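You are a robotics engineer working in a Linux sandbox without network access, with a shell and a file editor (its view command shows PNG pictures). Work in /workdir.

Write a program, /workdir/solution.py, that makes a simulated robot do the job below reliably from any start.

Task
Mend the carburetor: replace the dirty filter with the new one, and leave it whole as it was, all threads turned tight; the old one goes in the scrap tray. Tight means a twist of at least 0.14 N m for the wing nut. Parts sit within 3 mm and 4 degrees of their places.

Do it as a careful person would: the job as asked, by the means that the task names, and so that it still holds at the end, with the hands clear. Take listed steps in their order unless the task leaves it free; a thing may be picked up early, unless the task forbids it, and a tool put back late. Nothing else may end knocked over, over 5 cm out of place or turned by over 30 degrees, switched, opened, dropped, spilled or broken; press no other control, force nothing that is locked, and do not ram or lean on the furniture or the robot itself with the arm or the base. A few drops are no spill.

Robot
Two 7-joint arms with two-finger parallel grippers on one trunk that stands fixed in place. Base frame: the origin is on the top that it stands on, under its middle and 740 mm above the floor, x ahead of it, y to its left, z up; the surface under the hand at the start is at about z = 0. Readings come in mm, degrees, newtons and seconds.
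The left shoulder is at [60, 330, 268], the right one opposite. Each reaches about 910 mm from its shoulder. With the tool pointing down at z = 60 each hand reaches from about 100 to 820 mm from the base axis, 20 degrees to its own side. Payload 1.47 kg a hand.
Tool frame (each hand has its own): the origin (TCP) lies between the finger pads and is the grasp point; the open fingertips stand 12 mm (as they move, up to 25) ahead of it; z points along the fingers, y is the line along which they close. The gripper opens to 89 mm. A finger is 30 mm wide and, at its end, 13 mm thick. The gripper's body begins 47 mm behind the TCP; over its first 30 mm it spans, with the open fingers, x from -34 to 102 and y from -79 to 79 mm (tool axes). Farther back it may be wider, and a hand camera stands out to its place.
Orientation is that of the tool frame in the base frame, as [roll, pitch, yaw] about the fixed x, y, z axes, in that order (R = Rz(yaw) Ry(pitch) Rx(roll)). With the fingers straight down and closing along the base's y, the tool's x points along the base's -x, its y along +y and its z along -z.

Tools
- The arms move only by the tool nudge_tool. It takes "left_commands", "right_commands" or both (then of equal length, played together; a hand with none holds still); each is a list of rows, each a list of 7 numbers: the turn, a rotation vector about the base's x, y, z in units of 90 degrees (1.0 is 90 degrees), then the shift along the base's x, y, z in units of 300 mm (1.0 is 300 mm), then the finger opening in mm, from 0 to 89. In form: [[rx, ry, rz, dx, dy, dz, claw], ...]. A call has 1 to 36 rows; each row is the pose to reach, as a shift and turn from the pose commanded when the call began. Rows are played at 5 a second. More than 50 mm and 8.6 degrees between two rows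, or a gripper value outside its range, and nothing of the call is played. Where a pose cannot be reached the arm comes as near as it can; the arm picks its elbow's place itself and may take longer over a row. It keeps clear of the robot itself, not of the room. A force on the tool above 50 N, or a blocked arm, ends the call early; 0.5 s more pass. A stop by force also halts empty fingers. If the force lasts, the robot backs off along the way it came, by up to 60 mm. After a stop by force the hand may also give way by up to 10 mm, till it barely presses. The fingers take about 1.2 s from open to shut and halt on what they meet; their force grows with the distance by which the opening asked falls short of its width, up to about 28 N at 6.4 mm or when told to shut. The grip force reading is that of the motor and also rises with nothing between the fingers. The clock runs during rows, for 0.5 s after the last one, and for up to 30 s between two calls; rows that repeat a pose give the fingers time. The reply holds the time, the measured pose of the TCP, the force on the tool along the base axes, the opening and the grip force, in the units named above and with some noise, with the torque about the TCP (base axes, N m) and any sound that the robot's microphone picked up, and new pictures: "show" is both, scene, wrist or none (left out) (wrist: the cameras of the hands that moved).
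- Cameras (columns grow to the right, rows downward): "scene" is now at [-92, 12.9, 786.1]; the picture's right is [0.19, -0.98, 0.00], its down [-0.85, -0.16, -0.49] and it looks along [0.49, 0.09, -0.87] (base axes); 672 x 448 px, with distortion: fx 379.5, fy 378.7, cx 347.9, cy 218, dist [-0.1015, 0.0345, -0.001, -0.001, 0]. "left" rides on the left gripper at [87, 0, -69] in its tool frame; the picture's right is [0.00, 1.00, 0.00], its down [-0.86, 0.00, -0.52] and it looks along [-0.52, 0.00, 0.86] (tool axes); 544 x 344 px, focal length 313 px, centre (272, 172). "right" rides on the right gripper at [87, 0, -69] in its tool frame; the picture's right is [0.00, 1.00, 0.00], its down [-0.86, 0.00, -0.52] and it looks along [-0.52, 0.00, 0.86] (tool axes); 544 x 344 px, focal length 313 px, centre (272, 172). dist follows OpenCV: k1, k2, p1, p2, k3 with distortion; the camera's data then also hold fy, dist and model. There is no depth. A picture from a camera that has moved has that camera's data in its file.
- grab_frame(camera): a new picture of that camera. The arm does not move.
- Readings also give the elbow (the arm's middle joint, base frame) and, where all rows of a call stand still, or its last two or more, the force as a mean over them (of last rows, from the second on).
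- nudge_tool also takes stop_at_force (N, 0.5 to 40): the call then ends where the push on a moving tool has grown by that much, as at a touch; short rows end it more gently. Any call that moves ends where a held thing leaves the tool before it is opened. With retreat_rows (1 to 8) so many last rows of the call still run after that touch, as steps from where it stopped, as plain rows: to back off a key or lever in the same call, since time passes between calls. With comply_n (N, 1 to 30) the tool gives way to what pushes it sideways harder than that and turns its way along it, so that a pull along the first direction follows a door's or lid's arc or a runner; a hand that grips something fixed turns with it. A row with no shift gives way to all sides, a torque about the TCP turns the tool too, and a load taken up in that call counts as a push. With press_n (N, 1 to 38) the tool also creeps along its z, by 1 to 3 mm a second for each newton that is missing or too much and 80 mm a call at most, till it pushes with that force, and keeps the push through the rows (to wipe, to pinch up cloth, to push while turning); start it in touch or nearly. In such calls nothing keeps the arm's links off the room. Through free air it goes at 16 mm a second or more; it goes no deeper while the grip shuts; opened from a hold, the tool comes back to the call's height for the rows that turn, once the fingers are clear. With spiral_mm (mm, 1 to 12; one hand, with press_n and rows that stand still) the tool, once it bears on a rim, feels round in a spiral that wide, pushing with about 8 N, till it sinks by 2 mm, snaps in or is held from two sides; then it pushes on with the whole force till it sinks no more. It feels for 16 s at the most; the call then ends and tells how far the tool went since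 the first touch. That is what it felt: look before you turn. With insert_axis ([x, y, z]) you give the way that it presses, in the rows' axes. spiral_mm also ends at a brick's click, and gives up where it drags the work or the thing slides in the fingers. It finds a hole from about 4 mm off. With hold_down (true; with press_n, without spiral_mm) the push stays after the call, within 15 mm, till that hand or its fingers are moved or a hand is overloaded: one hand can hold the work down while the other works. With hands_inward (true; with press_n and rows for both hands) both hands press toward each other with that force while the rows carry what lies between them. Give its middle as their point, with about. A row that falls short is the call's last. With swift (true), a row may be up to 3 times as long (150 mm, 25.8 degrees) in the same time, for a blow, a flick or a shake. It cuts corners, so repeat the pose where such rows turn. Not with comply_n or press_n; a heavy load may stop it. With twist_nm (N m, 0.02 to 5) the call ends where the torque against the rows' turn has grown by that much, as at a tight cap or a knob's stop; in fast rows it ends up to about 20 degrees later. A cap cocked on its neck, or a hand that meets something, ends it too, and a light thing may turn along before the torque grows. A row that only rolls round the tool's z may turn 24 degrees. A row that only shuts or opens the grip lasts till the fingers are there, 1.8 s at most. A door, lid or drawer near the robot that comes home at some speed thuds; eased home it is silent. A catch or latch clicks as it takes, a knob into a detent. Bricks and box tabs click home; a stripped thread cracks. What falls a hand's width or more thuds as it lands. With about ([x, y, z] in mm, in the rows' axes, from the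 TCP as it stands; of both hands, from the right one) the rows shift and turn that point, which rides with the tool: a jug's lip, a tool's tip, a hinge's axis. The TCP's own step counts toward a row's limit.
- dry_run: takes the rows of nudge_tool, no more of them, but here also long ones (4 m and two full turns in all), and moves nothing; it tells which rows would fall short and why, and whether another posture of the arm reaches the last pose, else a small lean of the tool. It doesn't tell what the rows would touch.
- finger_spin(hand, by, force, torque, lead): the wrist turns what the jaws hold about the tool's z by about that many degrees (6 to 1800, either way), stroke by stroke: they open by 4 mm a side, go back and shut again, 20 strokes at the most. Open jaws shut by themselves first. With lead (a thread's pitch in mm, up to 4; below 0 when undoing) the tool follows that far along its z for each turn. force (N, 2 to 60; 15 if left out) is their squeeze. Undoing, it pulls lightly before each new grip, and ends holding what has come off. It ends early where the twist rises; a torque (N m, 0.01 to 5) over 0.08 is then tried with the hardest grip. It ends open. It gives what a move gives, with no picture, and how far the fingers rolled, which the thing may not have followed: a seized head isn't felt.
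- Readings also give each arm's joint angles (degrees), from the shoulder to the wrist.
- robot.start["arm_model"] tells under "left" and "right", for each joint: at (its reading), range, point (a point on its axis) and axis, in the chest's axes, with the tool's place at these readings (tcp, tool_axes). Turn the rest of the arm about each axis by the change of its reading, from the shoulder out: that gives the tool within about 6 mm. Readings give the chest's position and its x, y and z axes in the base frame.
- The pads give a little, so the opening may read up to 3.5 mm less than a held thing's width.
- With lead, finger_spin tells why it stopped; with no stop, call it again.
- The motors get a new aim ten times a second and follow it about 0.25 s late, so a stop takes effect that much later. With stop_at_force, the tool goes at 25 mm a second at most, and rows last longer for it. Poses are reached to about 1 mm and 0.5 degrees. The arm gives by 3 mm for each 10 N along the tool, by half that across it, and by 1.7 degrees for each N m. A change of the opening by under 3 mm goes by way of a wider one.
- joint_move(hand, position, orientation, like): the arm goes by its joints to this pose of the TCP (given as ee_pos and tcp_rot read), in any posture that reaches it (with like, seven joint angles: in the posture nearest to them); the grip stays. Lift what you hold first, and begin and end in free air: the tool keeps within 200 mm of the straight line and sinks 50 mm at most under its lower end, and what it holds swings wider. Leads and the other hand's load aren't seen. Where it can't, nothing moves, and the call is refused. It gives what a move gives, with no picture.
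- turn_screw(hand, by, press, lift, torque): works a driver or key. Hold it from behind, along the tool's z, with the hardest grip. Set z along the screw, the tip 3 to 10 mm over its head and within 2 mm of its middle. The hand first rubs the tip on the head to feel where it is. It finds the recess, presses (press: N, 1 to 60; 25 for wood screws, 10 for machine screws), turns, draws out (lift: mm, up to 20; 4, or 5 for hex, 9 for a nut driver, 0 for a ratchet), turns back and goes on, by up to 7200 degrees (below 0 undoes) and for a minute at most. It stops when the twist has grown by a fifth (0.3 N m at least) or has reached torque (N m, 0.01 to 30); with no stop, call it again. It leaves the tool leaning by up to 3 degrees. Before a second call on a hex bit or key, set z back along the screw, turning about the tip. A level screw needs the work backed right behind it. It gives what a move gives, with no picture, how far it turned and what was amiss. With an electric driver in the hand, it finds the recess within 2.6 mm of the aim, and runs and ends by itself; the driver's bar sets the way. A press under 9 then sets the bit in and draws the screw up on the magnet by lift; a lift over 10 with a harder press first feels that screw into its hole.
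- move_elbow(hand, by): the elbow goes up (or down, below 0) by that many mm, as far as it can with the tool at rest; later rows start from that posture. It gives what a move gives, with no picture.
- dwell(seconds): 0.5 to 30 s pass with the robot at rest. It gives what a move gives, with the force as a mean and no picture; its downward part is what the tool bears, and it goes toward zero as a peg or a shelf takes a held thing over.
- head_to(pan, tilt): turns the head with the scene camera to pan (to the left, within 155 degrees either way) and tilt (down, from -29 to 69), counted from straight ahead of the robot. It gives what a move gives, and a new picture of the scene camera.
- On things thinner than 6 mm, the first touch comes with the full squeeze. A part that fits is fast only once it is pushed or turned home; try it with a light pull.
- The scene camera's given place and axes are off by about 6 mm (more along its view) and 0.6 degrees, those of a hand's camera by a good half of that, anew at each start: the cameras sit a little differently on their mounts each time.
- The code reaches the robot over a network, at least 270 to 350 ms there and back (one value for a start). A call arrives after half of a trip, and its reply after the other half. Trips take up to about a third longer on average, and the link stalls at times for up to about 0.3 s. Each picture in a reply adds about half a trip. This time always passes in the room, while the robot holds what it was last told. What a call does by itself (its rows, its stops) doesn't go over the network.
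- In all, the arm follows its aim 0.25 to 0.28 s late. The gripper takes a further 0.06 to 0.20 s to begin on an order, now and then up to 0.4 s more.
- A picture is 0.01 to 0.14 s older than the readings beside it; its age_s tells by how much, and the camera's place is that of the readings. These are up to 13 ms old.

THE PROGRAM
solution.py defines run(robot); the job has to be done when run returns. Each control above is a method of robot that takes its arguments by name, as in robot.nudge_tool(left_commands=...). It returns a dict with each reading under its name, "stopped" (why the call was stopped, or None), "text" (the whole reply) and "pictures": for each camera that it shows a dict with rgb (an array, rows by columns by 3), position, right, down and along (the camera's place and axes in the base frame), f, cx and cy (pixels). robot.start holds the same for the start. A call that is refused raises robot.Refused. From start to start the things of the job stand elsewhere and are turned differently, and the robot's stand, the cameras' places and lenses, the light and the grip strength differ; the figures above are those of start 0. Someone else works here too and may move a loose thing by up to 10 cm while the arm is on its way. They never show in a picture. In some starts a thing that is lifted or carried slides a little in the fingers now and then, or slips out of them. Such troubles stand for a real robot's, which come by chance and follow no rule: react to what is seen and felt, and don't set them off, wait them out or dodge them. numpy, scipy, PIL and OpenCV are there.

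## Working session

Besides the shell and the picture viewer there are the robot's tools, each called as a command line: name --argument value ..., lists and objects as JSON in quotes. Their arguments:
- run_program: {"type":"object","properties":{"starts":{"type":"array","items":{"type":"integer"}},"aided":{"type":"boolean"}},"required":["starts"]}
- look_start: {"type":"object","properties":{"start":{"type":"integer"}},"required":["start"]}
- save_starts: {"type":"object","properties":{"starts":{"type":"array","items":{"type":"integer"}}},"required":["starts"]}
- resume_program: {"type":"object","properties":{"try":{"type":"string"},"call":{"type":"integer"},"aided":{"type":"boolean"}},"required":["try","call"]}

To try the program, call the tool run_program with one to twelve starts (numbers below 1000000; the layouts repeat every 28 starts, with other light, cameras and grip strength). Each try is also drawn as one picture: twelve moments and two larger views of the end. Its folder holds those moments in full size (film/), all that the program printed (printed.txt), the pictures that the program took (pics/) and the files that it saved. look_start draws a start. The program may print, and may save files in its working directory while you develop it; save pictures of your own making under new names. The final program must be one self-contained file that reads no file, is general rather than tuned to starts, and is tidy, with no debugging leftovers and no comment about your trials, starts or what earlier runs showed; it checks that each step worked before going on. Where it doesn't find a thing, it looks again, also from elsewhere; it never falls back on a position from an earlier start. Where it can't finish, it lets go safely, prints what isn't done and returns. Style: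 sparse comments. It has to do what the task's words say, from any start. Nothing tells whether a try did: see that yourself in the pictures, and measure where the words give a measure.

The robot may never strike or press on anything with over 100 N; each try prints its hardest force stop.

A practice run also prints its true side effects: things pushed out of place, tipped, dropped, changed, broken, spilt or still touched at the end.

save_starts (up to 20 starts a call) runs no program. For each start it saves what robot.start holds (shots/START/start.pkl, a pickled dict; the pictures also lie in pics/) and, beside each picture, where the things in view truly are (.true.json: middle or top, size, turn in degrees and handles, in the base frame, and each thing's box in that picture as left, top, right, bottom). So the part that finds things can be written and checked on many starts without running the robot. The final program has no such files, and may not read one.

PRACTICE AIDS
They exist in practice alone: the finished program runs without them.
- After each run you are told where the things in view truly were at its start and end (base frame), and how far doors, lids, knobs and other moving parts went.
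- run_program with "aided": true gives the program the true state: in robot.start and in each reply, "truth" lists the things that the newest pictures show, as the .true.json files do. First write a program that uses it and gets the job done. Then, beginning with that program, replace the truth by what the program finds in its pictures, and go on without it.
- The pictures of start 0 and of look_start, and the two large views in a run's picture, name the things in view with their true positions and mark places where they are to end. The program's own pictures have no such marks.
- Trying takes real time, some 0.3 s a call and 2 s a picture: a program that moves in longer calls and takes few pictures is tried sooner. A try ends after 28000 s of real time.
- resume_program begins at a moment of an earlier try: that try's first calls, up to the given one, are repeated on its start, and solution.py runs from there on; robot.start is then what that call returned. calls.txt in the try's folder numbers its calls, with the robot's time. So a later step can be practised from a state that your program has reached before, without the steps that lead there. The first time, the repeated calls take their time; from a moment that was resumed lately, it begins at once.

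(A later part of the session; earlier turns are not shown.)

```bash
cd /workdir; sed -n 1,420p dev/core.py
```

```text
"""Change the carburetor's air filter. Millimetres and degrees, base frame."""
import itertools
import math
from collections import namedtuple

import cv2
import numpy as np
from scipy.optimize import least_squares
from scipy.spatial.transform import Rotation

UP = np.array([0.0, 0.0, 1.0])
FLAT = np.array([1.0, 1.0, 0.0])
NONE = np.zeros(3)
LEVEL = np.eye(3)
DOWN = np.diag([-1.0, 1.0, -1.0])
RNG = np.random.default_rng(0)

# Heights of the carburetor's seats and of the tray's floor above the bench.
PAN, LID_SEAT, NUT_SEAT, STUD_TOP, TRAY_FLOOR = 98.0, 143.0, 174.0, 183.0, 4.0
PITCH, TIGHT = 1.25, 0.33       # mm a turn, N m
NUT_GRIP, NUT_OPENING = 27.5, 48
# The ways the nut comes to rest: tilt, roll about its bore, and the height of its underside's middle.
NUT_RESTS = np.array([(0, 0, 0)] * 3 + [(51, 39, 5.7), (51, -39, 5.7), (90, 16, 7.3), (90, -16, 7.3),
                                        (120, 0, 11.3), (180, 0, 19)])
SOLID = -1000
CAMERA = np.array([87.0, 0.0, -69.0])
TRAVEL, APPROACH = 260.0, 55.0
ELBOW_LIMIT = -108.0
ATTEMPTS = 20


class Slipped(Exception):
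    """This attempt went wrong; the part has to be looked for again."""


class Stuck(Exception):
    """The job cannot go on."""


# ---------------------------------------------------------------- geometry

def norm(v):
    return np.linalg.norm(v, axis=-1)


def unit(angle):
    a = np.radians(angle)
    return np.stack([np.cos(a), np.sin(a), 0 * a], -1)


def heading(v):
    return math.degrees(math.atan2(v[1], v[0]))


def near(angle, to, period=360):
    return to + (angle - to + period / 2) % period - period / 2


def ramp(x, zero, one):
    return np.clip((x - zero) / (one - zero), 0, 1)


def turned(vector):
    return Rotation.from_rotvec(vector, degrees=True).as_matrix()


def rotvec(turn):
    return Rotation.from_matrix(turn).as_rotvec(degrees=True)


def rz(angle):
    return turned(np.multiply.outer(angle, UP))


def tilt_of(axis):
    return math.degrees(math.acos(np.clip(axis[2], -1, 1)))


def lean_of(axis):
    """The turn vector that tips the vertical onto this axis."""
    return tilt_of(axis) * unit(heading(axis) + 90)


def attitude(yaw, lean):
    return turned(lean) @ rz(yaw) @ DOWN


def yaw_and_lean(axes, about):
    lean = lean_of(-axes[:, 2])
    return near(heading(turned(-lean) @ -axes[:, 0]), about), lean


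def grid(centre, reach, step, first=LEVEL[0], second=LEVEL[1]):
    a, b = np.meshgrid(*[np.arange(-reach, reach + step / 2, step)] * 2)
    return centre + np.outer(a, first) + np.outer(b, second)


def circle(radius, z, count=24):
    return radius * unit(np.arange(count) * 360 / count) + z * UP


def freedom(shifts=(), turns=()):
    return np.array([np.r_[s, NONE] for s in shifts] + [np.r_[NONE, t] for t in turns])


# ---------------------------------------------------------------- parts
# An edge sample is a point, a tangent, the normals of the two faces, and 1 if it also shows as a crease.

def normals_of(outline):
    side = np.roll(outline, -1, 0) - outline
    return np.c_[side[:, 1], -side[:, 0]] / norm(side)[:, None]


def lathe(profile, corners, step, crease=1):
    normals = normals_of(np.array(profile, float))
    rows = []
    for i in corners:
        r, z = profile[i]
        for out in circle(1, 0, round(2 * math.pi * r / step)):
            faces = [n[0] * out + n[1] * UP for n in (normals[i - 1], normals[i])]
            rows.append(np.r_[r * out + z * UP, np.cross(UP, out), faces[0], faces[1], crease])
    return np.array(rows)


def prism(outline, low, high, step, sides, corners, crease=1, axes=LEVEL):
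    outline = np.array(outline, float)
    normals = np.c_[normals_of(outline), np.zeros(len(outline))]
    lines = [(np.r_[outline[i], low], np.r_[outline[i], high], normals[i - 1], normals[i]) for i in corners]
    lines += [(np.r_[outline[i], z], np.r_[outline[(i + 1) % len(outline)], z], normals[i], end)
              for i in sides for z, end in ((low, -UP), (high, UP))]
    rows = []
    for a, b, n1, n2 in lines:
        count = max(1, round(norm(b - a) / step))
        for f in (np.arange(count) + 0.5) / count:
            rows.append(np.r_[(np.array([a + f * (b - a), (b - a) / norm(b - a), n1, n2]) @ axes).ravel(), crease])
    return np.array(rows)


Grip = namedtuple('Grip', 'point axes width opening cost', defaults=[0])


class Part:
    """A thing's looks and how to hold it. Its origin is the middle of its underside."""

    def __init__(self, name, edges, tone, face, colour, rings, grips=()):
        self.name, self.edges, self.tone = name, np.vstack(edges).astype(np.float32), tone
        self.face, self.colour = np.array(face, np.float32), colour
        self.rings = rings      # its bulk, as inner radius, outer radius and top
        self.radius, self.height = np.max(rings, 0)[1:]
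        self.grips = grips
        self.pos, self.turn = None, LEVEL

    @property
    def tilt(self):
        return tilt_of(self.turn[:, 2])

    def depth(self, turns):
        """How far it reaches below its origin."""
        return -(turns[..., 2, :].astype(np.float32) @ self.edges[::3, :3].T).min(-1)


def make_lid():
    profile = [(0, 5), (14, 5), (81, 5), (83, 0), (86, 0), (86, 5), (83.1, 7.3), (24, 15), (22.5, 28.6), (20.2, 31), (0, 31)]
    grips = [Grip(40 * UP, rz(a) @ DOWN, 44.5, 75) for a in range(0, 360, 15)]
    return Part('lid', [lathe(profile, (4, 5, 6), 5), lathe(profile, (1, 8, 9), 2.5)], 'any',
                np.vstack([circle(74, 8), circle(40, 13, 12)]), 'grey',
                [(SOLID, 86, 9), (SOLID, 55, 13), (SOLID, 23, 31)], grips)


def make_filter(name, tone, colour, profile, crease):
    grips = [Grip(69.3 * unit(a) + 46 * UP, turned(lean * unit(a)) @ rz(a + side) @ DOWN, 21, 44, 12 * abs(lean))
             for a in range(0, 360, 15) for side in (-90, 90) for lean in (0, -20, 20)]
    return Part(name, [lathe(profile, range(len(profile)), 4, crease)], tone,
                circle(69.5, 49.6, 40), colour, [(59, 80, 50)], grips)


def make_nut():
    wing = [(7.5, 3.5), (13.8, 5.9), (18.8, 12.8), (17.7, 18.8), (12, 19), (6.2, 10.7)]
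    hub = [(0, 0), (3.2, 0), (7.3, 0), (7.3, 10), (3.2, 10), (0, 10)]
    edges = [lathe(hub, (1, 2, 3, 4), 1.2), prism(circle(7.3, 0, 20)[:, :2], 0, 10, 1.2, (), range(20), 0)]
    edges += [prism(wing, -1.6, 1.6, 1.2, range(5), range(1, 5), 1, np.array([[s, 0, 0], UP, LEVEL[1]]))
              for s in (-1, 1)]
    face = [(s * x, 0, z) for s in (-1, 1) for x, z in ((5, 9), (9, 9), (12, 12), (15, 12), (15, 16))]
    return Part('wing nut', edges, 'any', face, 'grey', [(SOLID, 19, 19)],
                [Grip(NUT_GRIP * UP, rz(a) @ DOWN, 14.5, NUT_OPENING) for a in (0, 180)])


def make_tray():
    rim = prism(115 * np.array([(1, 1), (-1, 1), (-1, -1), (1, -1)]), 0, 35, 6, range(4), (), 0)
    return Part('scrap tray', [rim], 'yellow', grid(TRAY_FLOOR * UP, 90, 36), 'yellow',
                [(111, 116, 35), (SOLID, 116, TRAY_FLOOR)])


# ---------------------------------------------------------------- seeing

class View:
    def __init__(self, picture, mount):
        self.picture = picture
        self.focal = picture['f'], picture.get('fy', picture['f'])
        self.centre = picture['cx'] - 0.5, picture['cy'] - 0.5
        self.dist = np.array(picture.get('dist', np.zeros(5)), float)
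        self.rgb = cv2.GaussianBlur(picture['rgb'].astype(np.float32), (0, 0), 0.6)
        self.remount(mount)
        self.clear = np.zeros(self.rgb.shape[:2], np.float32)
        self.clear[2:-2, 2:-2] = 1
        self.maps = {}

    def hide(self, solids):
        for solid in solids:
            cv2.fillConvexPoly(self.clear, cv2.convexHull(np.stack(self.pixels(solid), -1).astype(np.int32)), 0)
            self.maps = {}
        return self

    def remount(self, error):
        axes = np.array([self.picture[k] for k in ('right', 'down', 'along')], float)
        self.eye = self.picture['position'] + error[:3] @ axes
        self.axes = turned(-error[3:]) @ axes

    def lens(self, x, y):
        if self.dist.any():
            k1, k2, p1, p2, k3 = map(float, self.dist)
            r2 = np.minimum(x * x + y * y, 3)
            gain = 1 + r2 * (k1 + r2 * (k2 + r2 * k3))
            x, y = (x * gain + 2 * p1 * x * y + p2 * (r2 + 2 * x * x),
                    y * gain + 2 * p2 * x * y + p1 * (r2 + 2 * y * y))
        return tuple((a * f + c).astype(np.float32) for a, f, c in zip((x, y), self.focal, self.centre))

    def pixels(self, points):
        q = (points - self.eye) @ self.axes.T
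        depth = np.maximum(q[..., 2], 5)
        return self.lens(q[..., 0] / depth, q[..., 1] / depth)

    def sample(self, image, points):
        return cv2.remap(image, *(np.atleast_2d(a) for a in self.pixels(points)), cv2.INTER_LINEAR)

    def tone(self, name):
        if name not in self.maps:
            r, g, b = cv2.split(self.rgb)
            red, blue = np.log((r + 6) / (g + 6)), np.log((b + 6) / (g + 6))
            self.maps.update(
                any=np.log(self.rgb + 25) / 1.7,
                red=(r - g) / 100,
                orange=ramp(red, 0.2, 0.5) * ramp(red - blue, 0.3, 0.6),
                yellow=ramp(red - blue, 0.25, 0.6) * ramp(red, -0.2, 0.05) * ramp(red, 0.55, 0.35),
                grey=ramp(red + blue, -0.5, -0.1) * ramp(red - blue, 0.7, 0.4),
                green=ramp(red + blue, -0.15, -0.35) * ramp(red, 0, -0.15))
        return self.maps[name]

    def field(self, name, blur):
        """Edge strength and doubled edge direction, as two channels."""
        if (name, 0) not in self.maps:
            gx, gy = (np.atleast_3d(cv2.Scharr(self.tone(name), -1, *d, scale=1 / 32)) for d in ((1, 0), (0, 1)))
            field = np.stack([(gy * gy - gx * gx).sum(2), -2 * (gx * gy).sum(2)], -1)
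            size = np.sqrt(norm(field)) + 1e-6
            self.maps[name, 0] = field * (self.clear / (size * (size + 0.06)))[..., None]
        if (name, blur) not in self.maps:
            self.maps[name, blur] = cv2.GaussianBlur(self.maps[name, 0], (0, 0), blur)
        return self.maps[name, blur]

    def match(self, part, blur, centres, turns, skip=1):
        """For each pose: how well each edge and face sample agrees with the picture, and how much each counts."""
        point, tangent, n1, n2, crease = np.split(part.edges[::skip], (3, 6, 9, 12), 1)
        to_camera = (self.axes @ turns).astype(np.float32)
        offset = ((centres - self.eye) @ self.axes.T).astype(np.float32)
        eye = -np.einsum('nij,ni->nj', to_camera, offset)
        facing1, facing2 = (eye @ n.T - (n * point).sum(1) for n in (n1, n2))
        open_on = np.clip(np.minimum(facing1, facing2) * (4 / norm(eye))[:, None], 0, 1)
        shown = (facing1 * facing2 < 0) + open_on * crease.T

        def spin(vectors):
            return (to_camera.reshape(-1, 3) @ vectors.T).reshape(len(centres), 3, -1)

        def flatten(points):
            q = spin(points) + offset[..., None]
            depth = np.maximum(q[:, 2], 5)
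            return q[:, 0] / depth, q[:, 1] / depth

        x, y = flatten(point)
        t = spin(tangent)
        tx, ty = t[:, 0] - x * t[:, 2], t[:, 1] - y * t[:, 2]
        length2 = tx * tx + ty * ty + 1e-6
        at, on_face = self.lens(x, y), self.lens(*flatten(part.face[::1 + skip // 4]))
        field = cv2.remap(self.field(part.tone, blur), *at, cv2.INTER_LINEAR)
        return ((field[..., 0] * (tx * tx - ty * ty) + field[..., 1] * 2 * tx * ty) / length2,
                shown * np.sqrt(np.minimum(length2, 1)) * cv2.remap(self.clear, *at, cv2.INTER_NEAREST),
                cv2.remap(self.tone(part.colour), *on_face, cv2.INTER_LINEAR),
                cv2.remap(self.clear, *on_face, cv2.INTER_NEAREST))


def score(views, part, blur, centres, turns, skip=1):
    total = np.zeros(len(centres))
    for view in views:
        for i in range(0, len(centres), 500):
            edge, weight, colour, clear = view.match(part, blur, centres[i:i + 500], turns[i:i + 500], skip)
            total[i:i + 500] += (edge * weight).mean(1) * max(1, blur / 2) + 0.08 * ((colour - 0.4) * clear).mean(1)
    return total / len(views)


def climb(views, part, centre, turn, free, blurs):
    """Cross-entropy search. Each row of free is a shift and a turn of one standard deviation."""
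    mean, root, pivot = np.zeros(len(free)), np.eye(len(free)), turn[:, 2] * part.height / 2

    def poses(x):
        step = np.atleast_2d(x) @ free
        spin = turned(step[:, 3:])
        return centre + pivot + step[:, :3] - spin @ pivot, spin @ turn

    for blur in np.repeat(blurs, 2 * len(free)):
        x = mean + RNG.standard_normal((20 * len(free), len(free))) @ root.T
        best = x[np.argsort(-score(views, part, blur, *poses(x)))[:len(x) // 5]]
        spread = 0.6 * (best - mean).T @ (best - mean) / len(best) + 0.4 * root @ root.T
        mean, root = best.mean(0), np.linalg.cholesky(spread + 1e-8 * np.eye(len(free)))
    return tuple(a[0] for a in poses(mean))


class Fit:
    def __init__(self, views, part, pos, turn):
        self.pos, self.turn = pos, turn
        self.score = score(views, part, 0.7, pos[None], turn[None])[0]
        edge, weight, colour, clear = (np.hstack(a) for a in zip(*(
            view.match(part, 0.7, pos[None], turn[None]) for view in views)))
        self.edges = ((edge > 0.2) * weight).sum() / (weight.sum() + 1e-6)
        self.colour = (colour * clear).sum() / (clear.sum() + 1e-6)
        self.seen = clear.mean()

    def good(self, edges=0.6, seen=0.5):
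        return self.edges > edges and self.colour > 0.45 and self.seen > seen


def locate(views, part, centres, turns, free, tries=1):
    """Fits reached from the most promising of the given poses, best first."""
    centres = np.atleast_2d(centres)
    turns = np.broadcast_to(turns, (len(centres), 3, 3))
    reach = np.abs(free[:, :3]).max() * views[0].focal[0] / norm(centres.mean(0) - views[0].eye)
    blurs = [b for b in (8, 4, 2) if b < reach] + [1.2, 0.7]
    promise = score(views, part, blurs[0], centres, turns, 3)
    fits = []
    for _ in range(min(tries, len(centres))):
        i = promise.argmax()
        fits.append(Fit(views, part, *climb(views, part, centres[i], turns[i], free, blurs)))
        alike = (turns * turns[i]).sum((1, 2)) > 2.7
        promise[alike & (norm(centres - centres[i]) < part.radius / 3)] = -np.inf
    return sorted(fits, key=lambda fit: -fit.score)


# ---------------------------------------------------------------- moving

def fingertip(width):
    return math.sqrt(55 ** 2 - (width / 2 - 8.9) ** 2) - 30


def gripper_points(width):
    """Points on the hand's underside, in the tool frame: fingers, knuckles, the box at its back, camera, body."""
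    tip, y = fingertip(width), width / 2
    finger = [(y, tip), (y + 13, tip), (y + 20, tip - 25), (y + 28, -25), (max(y + 35, 55), -40)]
    return np.vstack([[(x, s * y, z) for x in (-15, 0, 15) for s in (-1, 1) for y, z in finger],
                      [(x, y, -60) for x in (-8, 8) for y in (-86, 86)], [(-59, y, -78) for y in (-18, 0, 18)],
                      [(x, y, z) for x in (50, 80, 110) for y in (-24, 0, 24) for z in (-45, -90)],
                      circle(42, -47, 12), circle(52, -110, 12), *(circle(60, z, 12) for z in (-165, -220, -275))])


class Arm:
    def __init__(self, model, chest):
        self.points, self.tcp = np.array(model['point']) + chest, np.array(model['tcp']) + chest
        self.axes, self.tool = np.array(model['axis']), np.array(model['tool_axes']).T
        self.zero, self.range = np.array(model['at']), np.array(model['range'])

    def follow(self, joints, pos, axes):
        """One step toward a pose, the joints moving as little as they can. Also tells the elbow's place and the gap."""
        turn, shift, points, spindles = LEVEL, NONE, [], []
        for point, axis, bend in zip(self.points, self.axes, turned(self.axes * (joints - self.zero)[:, None])):
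            points.append(turn @ point + shift)
            spindles.append(turn @ axis)
            turn, shift = turn @ bend, shift + turn @ (point - bend @ point)
        tcp = turn @ self.tcp + shift
        effect = np.hstack([np.radians(np.cross(spindles, tcp - np.array(points))), spindles])
        gap = np.r_[pos - tcp, rotvec(axes @ (turn @ self.tool).T)]
        return joints + effect @ np.linalg.solve(effect.T @ effect + 1e-3 * np.eye(6), gap), points[3], norm(gap)


class Hand:
    def __init__(self, robot, side):
        self.robot, self.side = robot, side
        self.arm = Arm(robot.start['arm_model'][side], robot.start['chest position'])
        self.sign = 1 if side == 'right' else -1
        self.shoulder = np.array([60.0, -330.0 * self.sign, 268.0])
        self.mount = np.zeros(6)
        self.held = None
        self.read(robot.start)
        self.claw, self.parked = 80, False
        self.adopt(self.mid_yaw(self.pos))

    def read(self, reply):
        self.pos = np.array(reply[self.side + '_ee_pos'], float)
        self.axes = Rotation.from_euler('xyz', reply[self.side + '_tcp_rot'], degrees=True).as_matrix()
        self.width, self.joints = reply[self.side + '_gripper_width'], np.array(reply[self.side + '_joint angles'])
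        self.force, self.torque = norm(reply[self.side + '_force']), reply[self.side + '_moment'][2]
        if self.held:
            self.held.pos, self.held.turn = self.pos + self.axes @ self.offset, self.axes @ self.twist
        return reply['stopped']

    def adopt(self, about):
        """Take the measured pose for the commanded one."""
        self.aim = self.pos
        self.yaw, self.lean = yaw_and_lean(self.axes, about)

    def hold(self, part):
        self.held, self.offset, self.twist = part, (part.pos - self.pos) @ self.axes, self.axes.T @ part.turn

    def mid_yaw(self, pos):
        """The yaw that puts the last joint in the middle of its range."""
        return heading(pos - self.shoulder) - 180 * self.sign

    def path(self, start, end, step=35.0, swing=8.0, pivot=NONE, arc=False):
        """Poses that bring the tool's point pivot from start to end, straight or round the shoulder."""
        (a, yaw, lean), b = start, end[0]
        spin, tip = end[1] - yaw, end[2] - lean
        out_a, out_b = (a - self.shoulder) * FLAT, (b - self.shoulder) * FLAT
        sweep = near(heading(out_b) - heading(out_a), 0)
        length = max(norm(b - a), arc * max(norm(out_a), norm(out_b)) * math.radians(abs(sweep)))
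```

```bash
cd /workdir; sed -n 420,830p dev/core.py
```

```text
        length = max(norm(b - a), arc * max(norm(out_a), norm(out_b)) * math.radians(abs(sweep)))
        count = max(1, math.ceil(length / step), math.ceil((abs(spin) + norm(tip)) / swing))
        poses = []
        for f in np.arange(1, count + 1) / count:
            point = a + f * (b - a)
            if arc:
                out = (norm(out_a) + f * (norm(out_b) - norm(out_a))) * unit(heading(out_a) + f * sweep)
                point = self.shoulder * FLAT + out + point[2] * UP
            poses.append((point - attitude(yaw + f * spin, lean + f * tip) @ pivot, yaw + f * spin, lean + f * tip))
        return poses

    def legs(self, to, axes):
        """Up, across and down, unless it is only a small correction."""
        yaw, lean = yaw_and_lean(axes, self.mid_yaw(to))
        turn = abs(yaw - self.yaw) + norm(lean - self.lean)
        if norm((to - self.aim) * FLAT) <= 25 and turn <= 20:
            return [((to, yaw, lean), False)] * int(norm(to - self.aim) > 2 or turn > 0.5)
        up = [((self.aim * FLAT + TRAVEL * UP, self.yaw, self.lean), False)] * int(self.aim[2] < TRAVEL - 15)
        down = [((to, yaw, lean), False)] * int(to[2] < TRAVEL - 2)
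        return up + [((to * FLAT + max(TRAVEL, to[2]) * UP, yaw, lean), True)] + down

    def strain(self, to, axes):
        """Rehearse the way to a pose: the joints must keep off their ends, the elbow off the wall behind the robot."""
        joints, start, back, room = self.joints, (self.aim, self.yaw, self.lean), math.inf, math.inf
        for end, arc in self.legs(to, axes):
            for pos, yaw, lean in self.path(start, end, arc=arc) + [end] * 2:
                joints, elbow, gap = self.arm.follow(joints, pos, attitude(yaw, lean))
                if end[0][2] <= start[0][2] or arc:
                    back = min(back, elbow[0] - ELBOW_LIMIT)
                    room = min(room, np.min((joints[:, None] - self.arm.range) * [1, -1]), 75 - abs(joints[3] - 100))
            if gap > 1 or back < 0 or room < 3:
                return math.inf
            start = end
        return 0.1 * max(0, 60 - back) ** 2 + max(0, 20 - room) ** 2

    def send(self, rows, **options):
        self.parked = False
        rows = [[float(x) for x in (*turn / 90, *shift / 300, self.claw)] for turn, shift in rows]
        stopped = self.read(self.robot.nudge_tool(**{self.side + '_commands': rows}, **options))
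        if self.held and self.width < self.claw + 3:
            self.adopt(self.yaw)
            raise Slipped(f'the {self.held.name} slipped out')
        return stopped

    def open(self, claw):
        self.claw, self.held = min(claw, 89), None
        self.send([(NONE, NONE)] * 2)

    def pinch(self, width):
        """Squeeze fully, but so that the fingers cannot snap onto the stud if the part slips out."""
        self.open(width - 10)
        return self.width - width

    def move(self, to, yaw=None, lean=None, step=35.0, swing=8.0, pivot=NONE, arc=False, **options):
        """Bring the tool's point pivot to a place. Tells why it stopped, if it did."""
        start = self.aim + attitude(self.yaw, self.lean) @ pivot, self.yaw, self.lean
        end = to, self.yaw if yaw is None else yaw, self.lean if lean is None else lean
        path = self.path(start, end, step, swing, pivot, arc)
        for chunk in (path[i:i + 35] for i in range(0, len(path), 35)):
            before, turn = self.aim, attitude(self.yaw, self.lean)
            rows = [(rotvec(attitude(y, t) @ turn.T), p - before) for p, y, t in chunk]
            stopped = self.send(rows + rows[-1:], **options)
            self.aim, yaw, lean = chunk[-1]
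            if stopped and 'as much as was asked' in stopped and 'stop_at_force' in options:
                way = (self.aim - before) / norm(self.aim - before)
                self.aim = before + way * ((self.pos - before) @ way)
            elif stopped or 'press_n' in options or norm(self.pos - self.aim) > 12:
                self.adopt((self.yaw + yaw) / 2)
                stopped = stopped or ('press_n' not in options and 'fell short')
            else:
                self.aim = self.aim + 0.2 * (self.force < 4) * (self.pos - self.aim)
                self.yaw, self.lean = yaw, lean
            if stopped:
                return stopped
        return None

    def go(self, *args, **options):
        stopped = self.move(*args, **options)
        if stopped:
            raise Slipped(stopped)

    def touch(self, to, force, step=5.0, **options):
        return bool(self.move(to, step=step, stop_at_force=force, **options))

    def rise(self, height=TRAVEL):
        if self.aim[2] < height - 15:
            self.go(self.aim * FLAT + height * UP)

    def travel(self, to, axes):
        for pose, arc in self.legs(to, axes):
            self.go(*pose, arc=arc)

    def park(self):
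        if self.parked:
            return
        self.rise(320)
        pos, yaw = self.shoulder * FLAT + 410 * unit(-35 * self.sign) + 380 * UP, -105.0 * self.sign
        angles = Rotation.from_matrix(attitude(yaw, NONE)).as_euler('xyz', degrees=True)
        self.read(self.robot.joint_move(hand=self.side, position=pos.tolist(), orientation=angles.tolist(),
                                        like=[25, -20, -48, 105, -15, 90, -96]))
        self.adopt(yaw)
        if norm(self.pos - pos) < 5:
            self.aim, self.yaw, self.lean, self.parked = pos, yaw, NONE, True

    def look(self):
        tip, y = fingertip(self.width), self.width / 2
        outline = (-1, 1.5), (9, 1.5), (16, -18), (30, -40), (-1, -45)
        fingers = [np.array([(x, s * (y + dy), tip + dz) for x in (-16, 16) for dy, dz in outline]) @ self.axes.T
                   + self.pos for s in (-1, 1)]
        picture = self.robot.grab_frame(camera=self.side)['pictures'][self.side]
        return View(picture, self.mount).hide(fingers)


# ---------------------------------------------------------------- the job

PLAN_STEP = 5
PLAN = grid(300 * LEVEL[0], 150 * PLAN_STEP, PLAN_STEP).reshape(301, 301, 3)


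class Job:
    def __init__(self, robot):
        self.robot = robot
        self.hands = self.right, self.left = Hand(robot, 'right'), Hand(robot, 'left')
        self.hand = self.right
        self.lid, self.nut, self.tray = make_lid(), make_nut(), make_tray()
        self.old = make_filter('dirty filter', 'any', 'grey', [(59.3, 0), (80, 0), (80, 49.4), (59.3, 49.4)], 1)
        self.new = make_filter('new filter', 'red', 'orange',
                               [(59.3, 43.8), (79.5, 43.8), (79.5, 49.6), (59.3, 49.6)], 0)
        self.stud, self.bench, self.head_mount = None, np.zeros(PLAN.shape[:2], np.uint8), np.zeros(6)
        self.taken, self.blocked = [], []       # spots and grips not to try again

    def use(self, hand):
        """One hand works at a time; the other waits far out."""
        if hand is not self.hand:
            self.hand.park()
            self.hand = hand
        return hand

    # ---- room to move

    def bulk(self, points, ignore):
        """For everything on the bench: how far the points are beside it, and how far above it."""
        posts = [(NONE, 55, 900), (self.right.shoulder, 70, 330), (self.left.shoulder, 70, 330),
                 (self.stud, 87, PAN + 6), (self.stud, 5, STUD_TOP)]
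        for centre, radius, top in posts:
            yield norm((points - centre) * FLAT) - radius, points[:, 2] - top
        for part in (self.lid, self.nut, self.tray, self.old, self.new):
            if part is not ignore and part.pos is not None:
                local = (points - part.pos) @ part.turn
                r = np.abs(local[:, :2]).max(1) if part is self.tray else norm(local[:, :2])
                for inner, outer, top in part.rings:
                    yield np.maximum(inner - r, r - outer), local[:, 2] - top if part.tilt < 90 else -local[:, 2]

    def clearance(self, points, ignore):
        gaps = [np.maximum(beside, 4 * above) for beside, above in self.bulk(points, ignore)]
        return np.min(gaps + [4 * points[:, 2]], 0)

    def ground(self, points, ignore):
        tops = [np.where(beside < 0, -above, 0) for beside, above in self.bulk(points * FLAT, ignore)]
        return np.max(tops, 0).clip(0)

    def choose(self, options, ignore):
        """The least awkward of the options (cost, hand, place, tool axes, opening, ...), or None if none will do."""
        ranked = []
        for option in options:
            cost, hand, pos, axes, opening = option[:5]
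            points = pos + 2 * UP + gripper_points(opening) @ axes.T
            gaps = np.minimum(self.clearance(points, ignore), self.clearance(points - APPROACH * axes[:, 2], ignore))
            crowded = any(norm((pos - other.shoulder) * FLAT) < 235 for other in self.hands if other is not hand)
            if gaps.min() > 3 and not crowded and axes[2, 2] < -0.4:
                effort = 0.2 * abs(yaw_and_lean(axes, hand.mid_yaw(pos))[0] - hand.yaw) + 80 * (hand is not self.hand)
                ranked.append((cost + effort + 40 * (ramp(gaps, 30, 0) ** 2).sum(), option))
        least, best = math.inf, None
        for cost, option in sorted(ranked, key=lambda entry: entry[0]):
            if cost >= least:
                break
            cost += option[1].strain(*option[2:4])
            if cost < least:
                least, best = cost, option
        return best

    def free_spot(self, part):
        """A place on the bare bench, on the right arm's side of the carburetor. The lid has the first choice."""
        def inside(mask):
            return PLAN_STEP * cv2.distanceTransform(mask.astype(np.uint8), cv2.DIST_L2, 5)

        covered = 1 - self.bare(self.scene()).astype(np.float32)
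        edge = inside(self.bench)
        free = (self.clearance(PLAN.reshape(-1, 3) + UP, part) > 0).reshape(edge.shape)
        for centre in [ring.pos for ring in (self.old, self.new) if ring is not part] + self.taken:
            free &= norm((PLAN - centre) * FLAT) > 60
        away = norm(PLAN - self.stud)
        reach = [norm((PLAN - hand.shoulder) * FLAT) for hand in (self.right, self.hand)]
        amiss = np.max([195 - away, 260 - np.min(reach, 0), np.max(reach, 0) - 600,
                        200 - PLAN[..., 0], PLAN[..., 1] - self.stud[1] + 90, 0 * away], 0)
        liked = np.minimum(reach[0], 350) - 0.15 * abs(away - 230) + 0.5 * np.minimum(edge, 140) - 20 * amiss
        for thing in [self.lid] * (part is self.nut and not self.is_aside(self.lid)) + [part]:
            room = np.minimum(inside(free), edge + 20) - thing.radius
            unseen = cv2.blur(covered, (round(2 * thing.radius / PLAN_STEP),) * 2)
            merit = liked + np.minimum(room, 60) + 20 * np.minimum(room - 22, 0) - 300 * unseen
            spot = PLAN.reshape(-1, 3)[merit.argmax()]
            free &= norm(PLAN - spot) > thing.radius
        return spot

    # ---- finding things

    def scene(self):
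        return View(self.robot.grab_frame(camera='scene')['pictures']['scene'], self.head_mount)

    def bare(self, view):
        """Where on the plan the bench's top shows."""
        green = cv2.medianBlur(view.sample(view.tone('green'), PLAN), 3) > 0.5
        _, patches = cv2.connectedComponents(green.astype(np.uint8))
        self.bench |= green & (patches == np.bincount(patches[green], minlength=1).argmax())
        if self.bench.any():
            cv2.fillConvexPoly(self.bench, cv2.convexHull(cv2.findNonZero(self.bench)), 1)
        return green

    def on_bench(self, points):
        column, row = np.rint((points - PLAN[0, 0]) / PLAN_STEP).astype(int).clip(0, len(PLAN) - 1).T[:2]
        posts = [norm((points - centre) * FLAT) for centre in (NONE, self.right.shoulder, self.left.shoulder)]
        return (self.bench[row, column] > 0) & (np.min(posts, 0) > 110) & (points[..., 0] > 0)

    def overviews(self):
        """Pictures of the bench from the head, turned another way each time."""
        self.left.park()
        self.right.park()
        yield self.scene()
        for pan in (-35, 35, 0):
            yield View(self.robot.head_to(pan=pan, tilt=62)['pictures']['scene'], self.head_mount)

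    def level_fits(self, views, part, around, reach, heights, tries=3):
        centres = np.vstack([grid(around * FLAT + z * UP, reach, 10) for z in heights])
        if part is self.tray:
            return locate(views, part, np.repeat(centres, 3, 0), rz(RNG.uniform(0, 90, 3 * len(centres))),
                          freedom(8 * LEVEL[:2], [8 * UP]), tries)
        return locate(views, part, centres, rz(heading(part.turn[:, 0])), freedom(8 * LEVEL[:2]), tries)

    def tilted_fits(self, views, part, around, reach, count=400000):
        tilt = RNG.uniform(0, 1, count) ** 1.5 * 90
        tilt = np.where(RNG.uniform(0, 1, count) < 0.4 * (part is self.lid), 180 - tilt, tilt)
        turns = turned(tilt[:, None] * unit(RNG.uniform(0, 360, count))) @ rz(heading(part.turn[:, 0]))
        centres = around * FLAT + RNG.uniform(-reach, reach, (count, 3)) * FLAT
        on_top = norm(centres - self.stud) < RNG.uniform(40, 130, count)
        centres[:, 2] = part.depth(turns) + np.where(on_top, RNG.uniform(PAN - 30, STUD_TOP, count), 0)
        best = np.flatnonzero(self.on_bench(centres))
        best = best[np.argsort(-score(views, part, 8, centres[best], turns[best], 13))[:count // 20]]
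        fits = locate(views, part, centres[best], turns[best], freedom(8 * LEVEL, 8 * LEVEL[:2]), 8)
        return [fit for fit in fits if fit.pos[2] > part.depth(fit.turn) - 25]

    def nut_fits(self, views, around, reach, count=27000):
        """The nut is tried, standing and lying, wherever the picture is busy on top of a thing or amid bare bench."""
        view = views[0]
        size = round(28 * view.focal[0] / norm(around - view.eye))
        busy = cv2.GaussianBlur(norm(view.field('any', 0.7)), (0, 0), size / 5) - norm(view.field('any', size / 5))
        ring = cv2.circle(np.zeros((2 * size + 1,) * 2, np.float32), (size, size), size, 1)
        bare = ramp(cv2.filter2D(view.tone('green') + view.tone('yellow'), -1, ring / ring.sum()), 0.65, 0.85)

        def likely(points):
            on_sight = points + (view.eye - points) * ((LID_SEAT - points[:, 2:]) / (view.eye[2] - points[:, 2:]))
            shown = norm((on_sight - self.stud) * FLAT) > 78
            return np.where(points[:, 2] > PAN, 1, shown * view.sample(bare, points)[0]) * self.on_bench(points)

        points = grid(around * FLAT, reach, 3)
        points = np.vstack([points, points + np.outer(self.ground(points, self.nut).clip(0, NUT_SEAT), UP)])
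        chance = (view.sample(busy, points + 8 * UP)[0].clip(0) * likely(points + 8 * UP)) ** 2 + 1e-12
        middle = points[RNG.choice(len(points), count, p=chance / chance.sum())] + RNG.normal(0, 2, (count, 3)) * FLAT
        tilt, roll, lift = RNG.choice(NUT_RESTS, count).T
        turns = rz(RNG.uniform(0, 360, count)) @ turned(np.outer(tilt, LEVEL[0])) @ rz(roll)
        centres = middle + np.outer(lift, UP) - 8 * turns[:, :, 2] * FLAT
        fits = locate(views, self.nut, centres, turns, freedom(3 * LEVEL[:2], [10 * UP]), 10)
        return [fit for fit in fits if likely(fit.pos + 8 * fit.turn[None, :, 2]) > 0.5]

    def unclutter(self, view, part):
        """The round parts look alike. Hide the others, if they show uncovered where they are known to be."""
        round_parts = self.lid, self.old, self.new
        for other in round_parts * (part in round_parts):
            if other is not part and other.pos is not None:
                fit = locate([view], other, other.pos, other.turn, freedom(3 * LEVEL[:2]))[0]
                if fit.good(0.7, 0):
                    view.hide([fit.pos + np.vstack([circle(89, -8), circle(other.radius + 4, other.rings[0][2] + 2)])])
        return view

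    def search(self, views, part, around, reach):
        if part is self.nut:
            return self.nut_fits(views, around, reach)
        heights = {self.tray: [0], self.lid: [0, LID_SEAT]}.get(part, [0, PAN])
        fits = self.level_fits(views, part, around, reach, heights)
        if part is not self.tray and not fits[0].good(0.8):
            fits += self.tilted_fits(views, part, around, reach)
        return sorted(fits, key=lambda fit: -fit.score)

    def guesses(self, part):
        last = self.stud if part.pos is None else part.pos
        if part.pos is not None:
            yield last * FLAT + self.ground(last[None], part) * UP
        if part is not self.nut:        # too small for the head's camera
            for view in self.overviews():
                fits = self.search([self.unclutter(view, part)], part, self.stud, 450)
                yield from (fit.pos for fit in fits[:2] if fit.good(0.45))
        places = grid(self.stud, 525, 150)
        yield from sorted(places[self.on_bench(places)], key=lambda place: norm(place - last))

    def hover(self, target, hands, avoid):
        """Take a picture of this place from above, at a yaw unlike those to avoid."""
        options = []
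        for hand, yaw in itertools.product(self.hands, range(0, 360, 15)):
            axes = attitude(yaw, NONE)
            pos = target * FLAT + (0.45 * (TRAVEL - CAMERA[2] - target[2]) - CAMERA[0]) * axes[:, 0] + TRAVEL * UP
            sight = np.linspace(target + 60 * UP, pos + axes @ CAMERA, 20)
            cost = 10 * (self.clearance(sight, None) < 15).sum() + 500 * (hand not in hands)
            options.append((cost + sum(3 * max(0, 80 - abs(near(yaw - a, 0))) for a in avoid), hand, pos, axes, 80))
        best = self.choose(options, None)
        if best is None:
            return None
        _, hand, pos, axes, opening = best
        self.use(hand).claw = opening
        hand.travel(pos, axes)
        return hand.look()

    def find(self, part, hands):
        for guess in self.guesses(part):
            part.pos, yaws, views = None, [], []
            for _ in range(3):
                view = self.hover(guess, hands, yaws)
                if view is None:
                    break
                views.insert(0, self.unclutter(view, part))
                fit = next(iter(self.search(views, part, guess, 150)), None)
                if not (fit and fit.good(0.4, 0.25)):
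                    break
                if norm((fit.pos - guess) * FLAT) > 60:
                    guess, views = fit.pos, []
                elif self.settle(views, part, fit):
                    return
                else:
                    guess = fit.pos
                    yaws.append(self.hand.yaw)
        raise Stuck(f'the {part.name} is not to be found')

    def settle(self, views, part, fit):
        """Accept a fit: one view will do for a thing that stands level, a tilted one takes two."""
        if part is self.nut:
            free = freedom(LEVEL[:2], [3 * UP]) if fit.pos[2] < 1 else freedom(2 * LEVEL, 4 * LEVEL)
            fit = locate(views, part, fit.pos, fit.turn, free)[0]
        elif part is not self.tray:
            loose = locate(views, part, fit.pos, fit.turn, freedom(2 * LEVEL, 2 * fit.turn.T[:2]))[0]
            standing = fit.turn[2, 2] > 0.9999 and fit.pos[2] < 5 and fit.good(0.7)
            if not (standing and loose.turn[2, 2] > 0.999 and loose.pos[2] < 2.5):
                fit = loose
        if not fit.good() or (len(views) < 2 and not (fit.turn[2, 2] > 0.9994 and fit.good(0.66))):
            return False
        part.pos, part.turn = fit.pos, fit.turn
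        return True

    def track(self, part, slack=0, hidden=()):
        """Follow a part that may have been pushed along the bench. Tells how far it is from where it was."""
        free = freedom(3 * LEVEL[:2], [5 * UP] if part in (self.nut, self.tray) else [])
        view = self.unclutter(self.hand.look().hide(hidden), part)
        fit = locate([view], part, grid(part.pos, 40, 3), part.turn, free, 2)[0]
        if not fit.good(0.45 if part is self.tray else 0.6, 0.08):
            raise Slipped(f'the {part.name} is no longer there')
        moved = norm(fit.pos - part.pos)
        if moved > slack:
            part.pos, part.turn = fit.pos, fit.turn
        return moved

    def check_hold(self):
        """Measure how the part sits between the pads."""
        hand = self.hand
        part, (x, y, z) = hand.held, hand.axes.T
        view = hand.look()
        shifts, free = grid(NONE, 20, 1.5, x, z), freedom([1.5 * x, y, 1.5 * z], [2 * y])
        if part is self.nut:        # too small for its distance to show
            across = np.cross(y, part.pos + 9 * UP - view.eye) / norm(part.pos - view.eye)
            shifts, free = np.outer(np.arange(-10, 11), across), freedom([1.5 * across, y], [6 * z])
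        for swings in ([0], range(-30, 31, 6)):
            spin = turned(np.outer(np.repeat(swings, len(shifts)), y))
            seeds = hand.pos + spin @ (part.pos - hand.pos) + np.tile(shifts, (len(swings), 1))
            fit = locate([view], part, seeds, spin @ part.turn, free, 3)[0]
            if fit.good(0.6, 0.15):
                break
        if not fit.good(0.5, 0.15):
            raise Slipped(f'the {part.name} sits badly in the hand')
        part.pos, part.turn = fit.pos, fit.turn
        hand.hold(part)

    def calibrate(self, hand, part, poses, known):
        """Find how the hand's camera sits on its mount from views of a part on the stud, and the stud if unknown."""
        views, seen = [], []
        for yaw, height in poses:
            hand.travel(self.stud - 10 * unit(yaw) + height * UP, attitude(yaw, NONE))
            view = hand.look()
            fit = locate([view], part, grid(part.pos, 40, 4), LEVEL, freedom(4 * LEVEL), 2)[0]
            if not fit.good():
                return None
            if not known:
                self.stud = fit.pos * FLAT
                part.pos = self.stud + part.pos[2] * UP
            views.append(view)
            seen.append(view.axes @ (fit.pos - view.eye))

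        def errors(x):
            stud = part.pos + np.r_[x[6:], 0]
            rows = [x / [4, 4, 4, 0.3, 0.3, 0.3, *[0.1 if known else 10] * 2]]
            for view, spot in zip(views, seen):
                view.remount(x[:6])
                rows.append((view.axes @ (stud - view.eye) - spot) / [0.25, 0.25, 0.5])
            return np.concatenate(rows)

        x = least_squares(errors, np.zeros(8), loss='soft_l1').x
```

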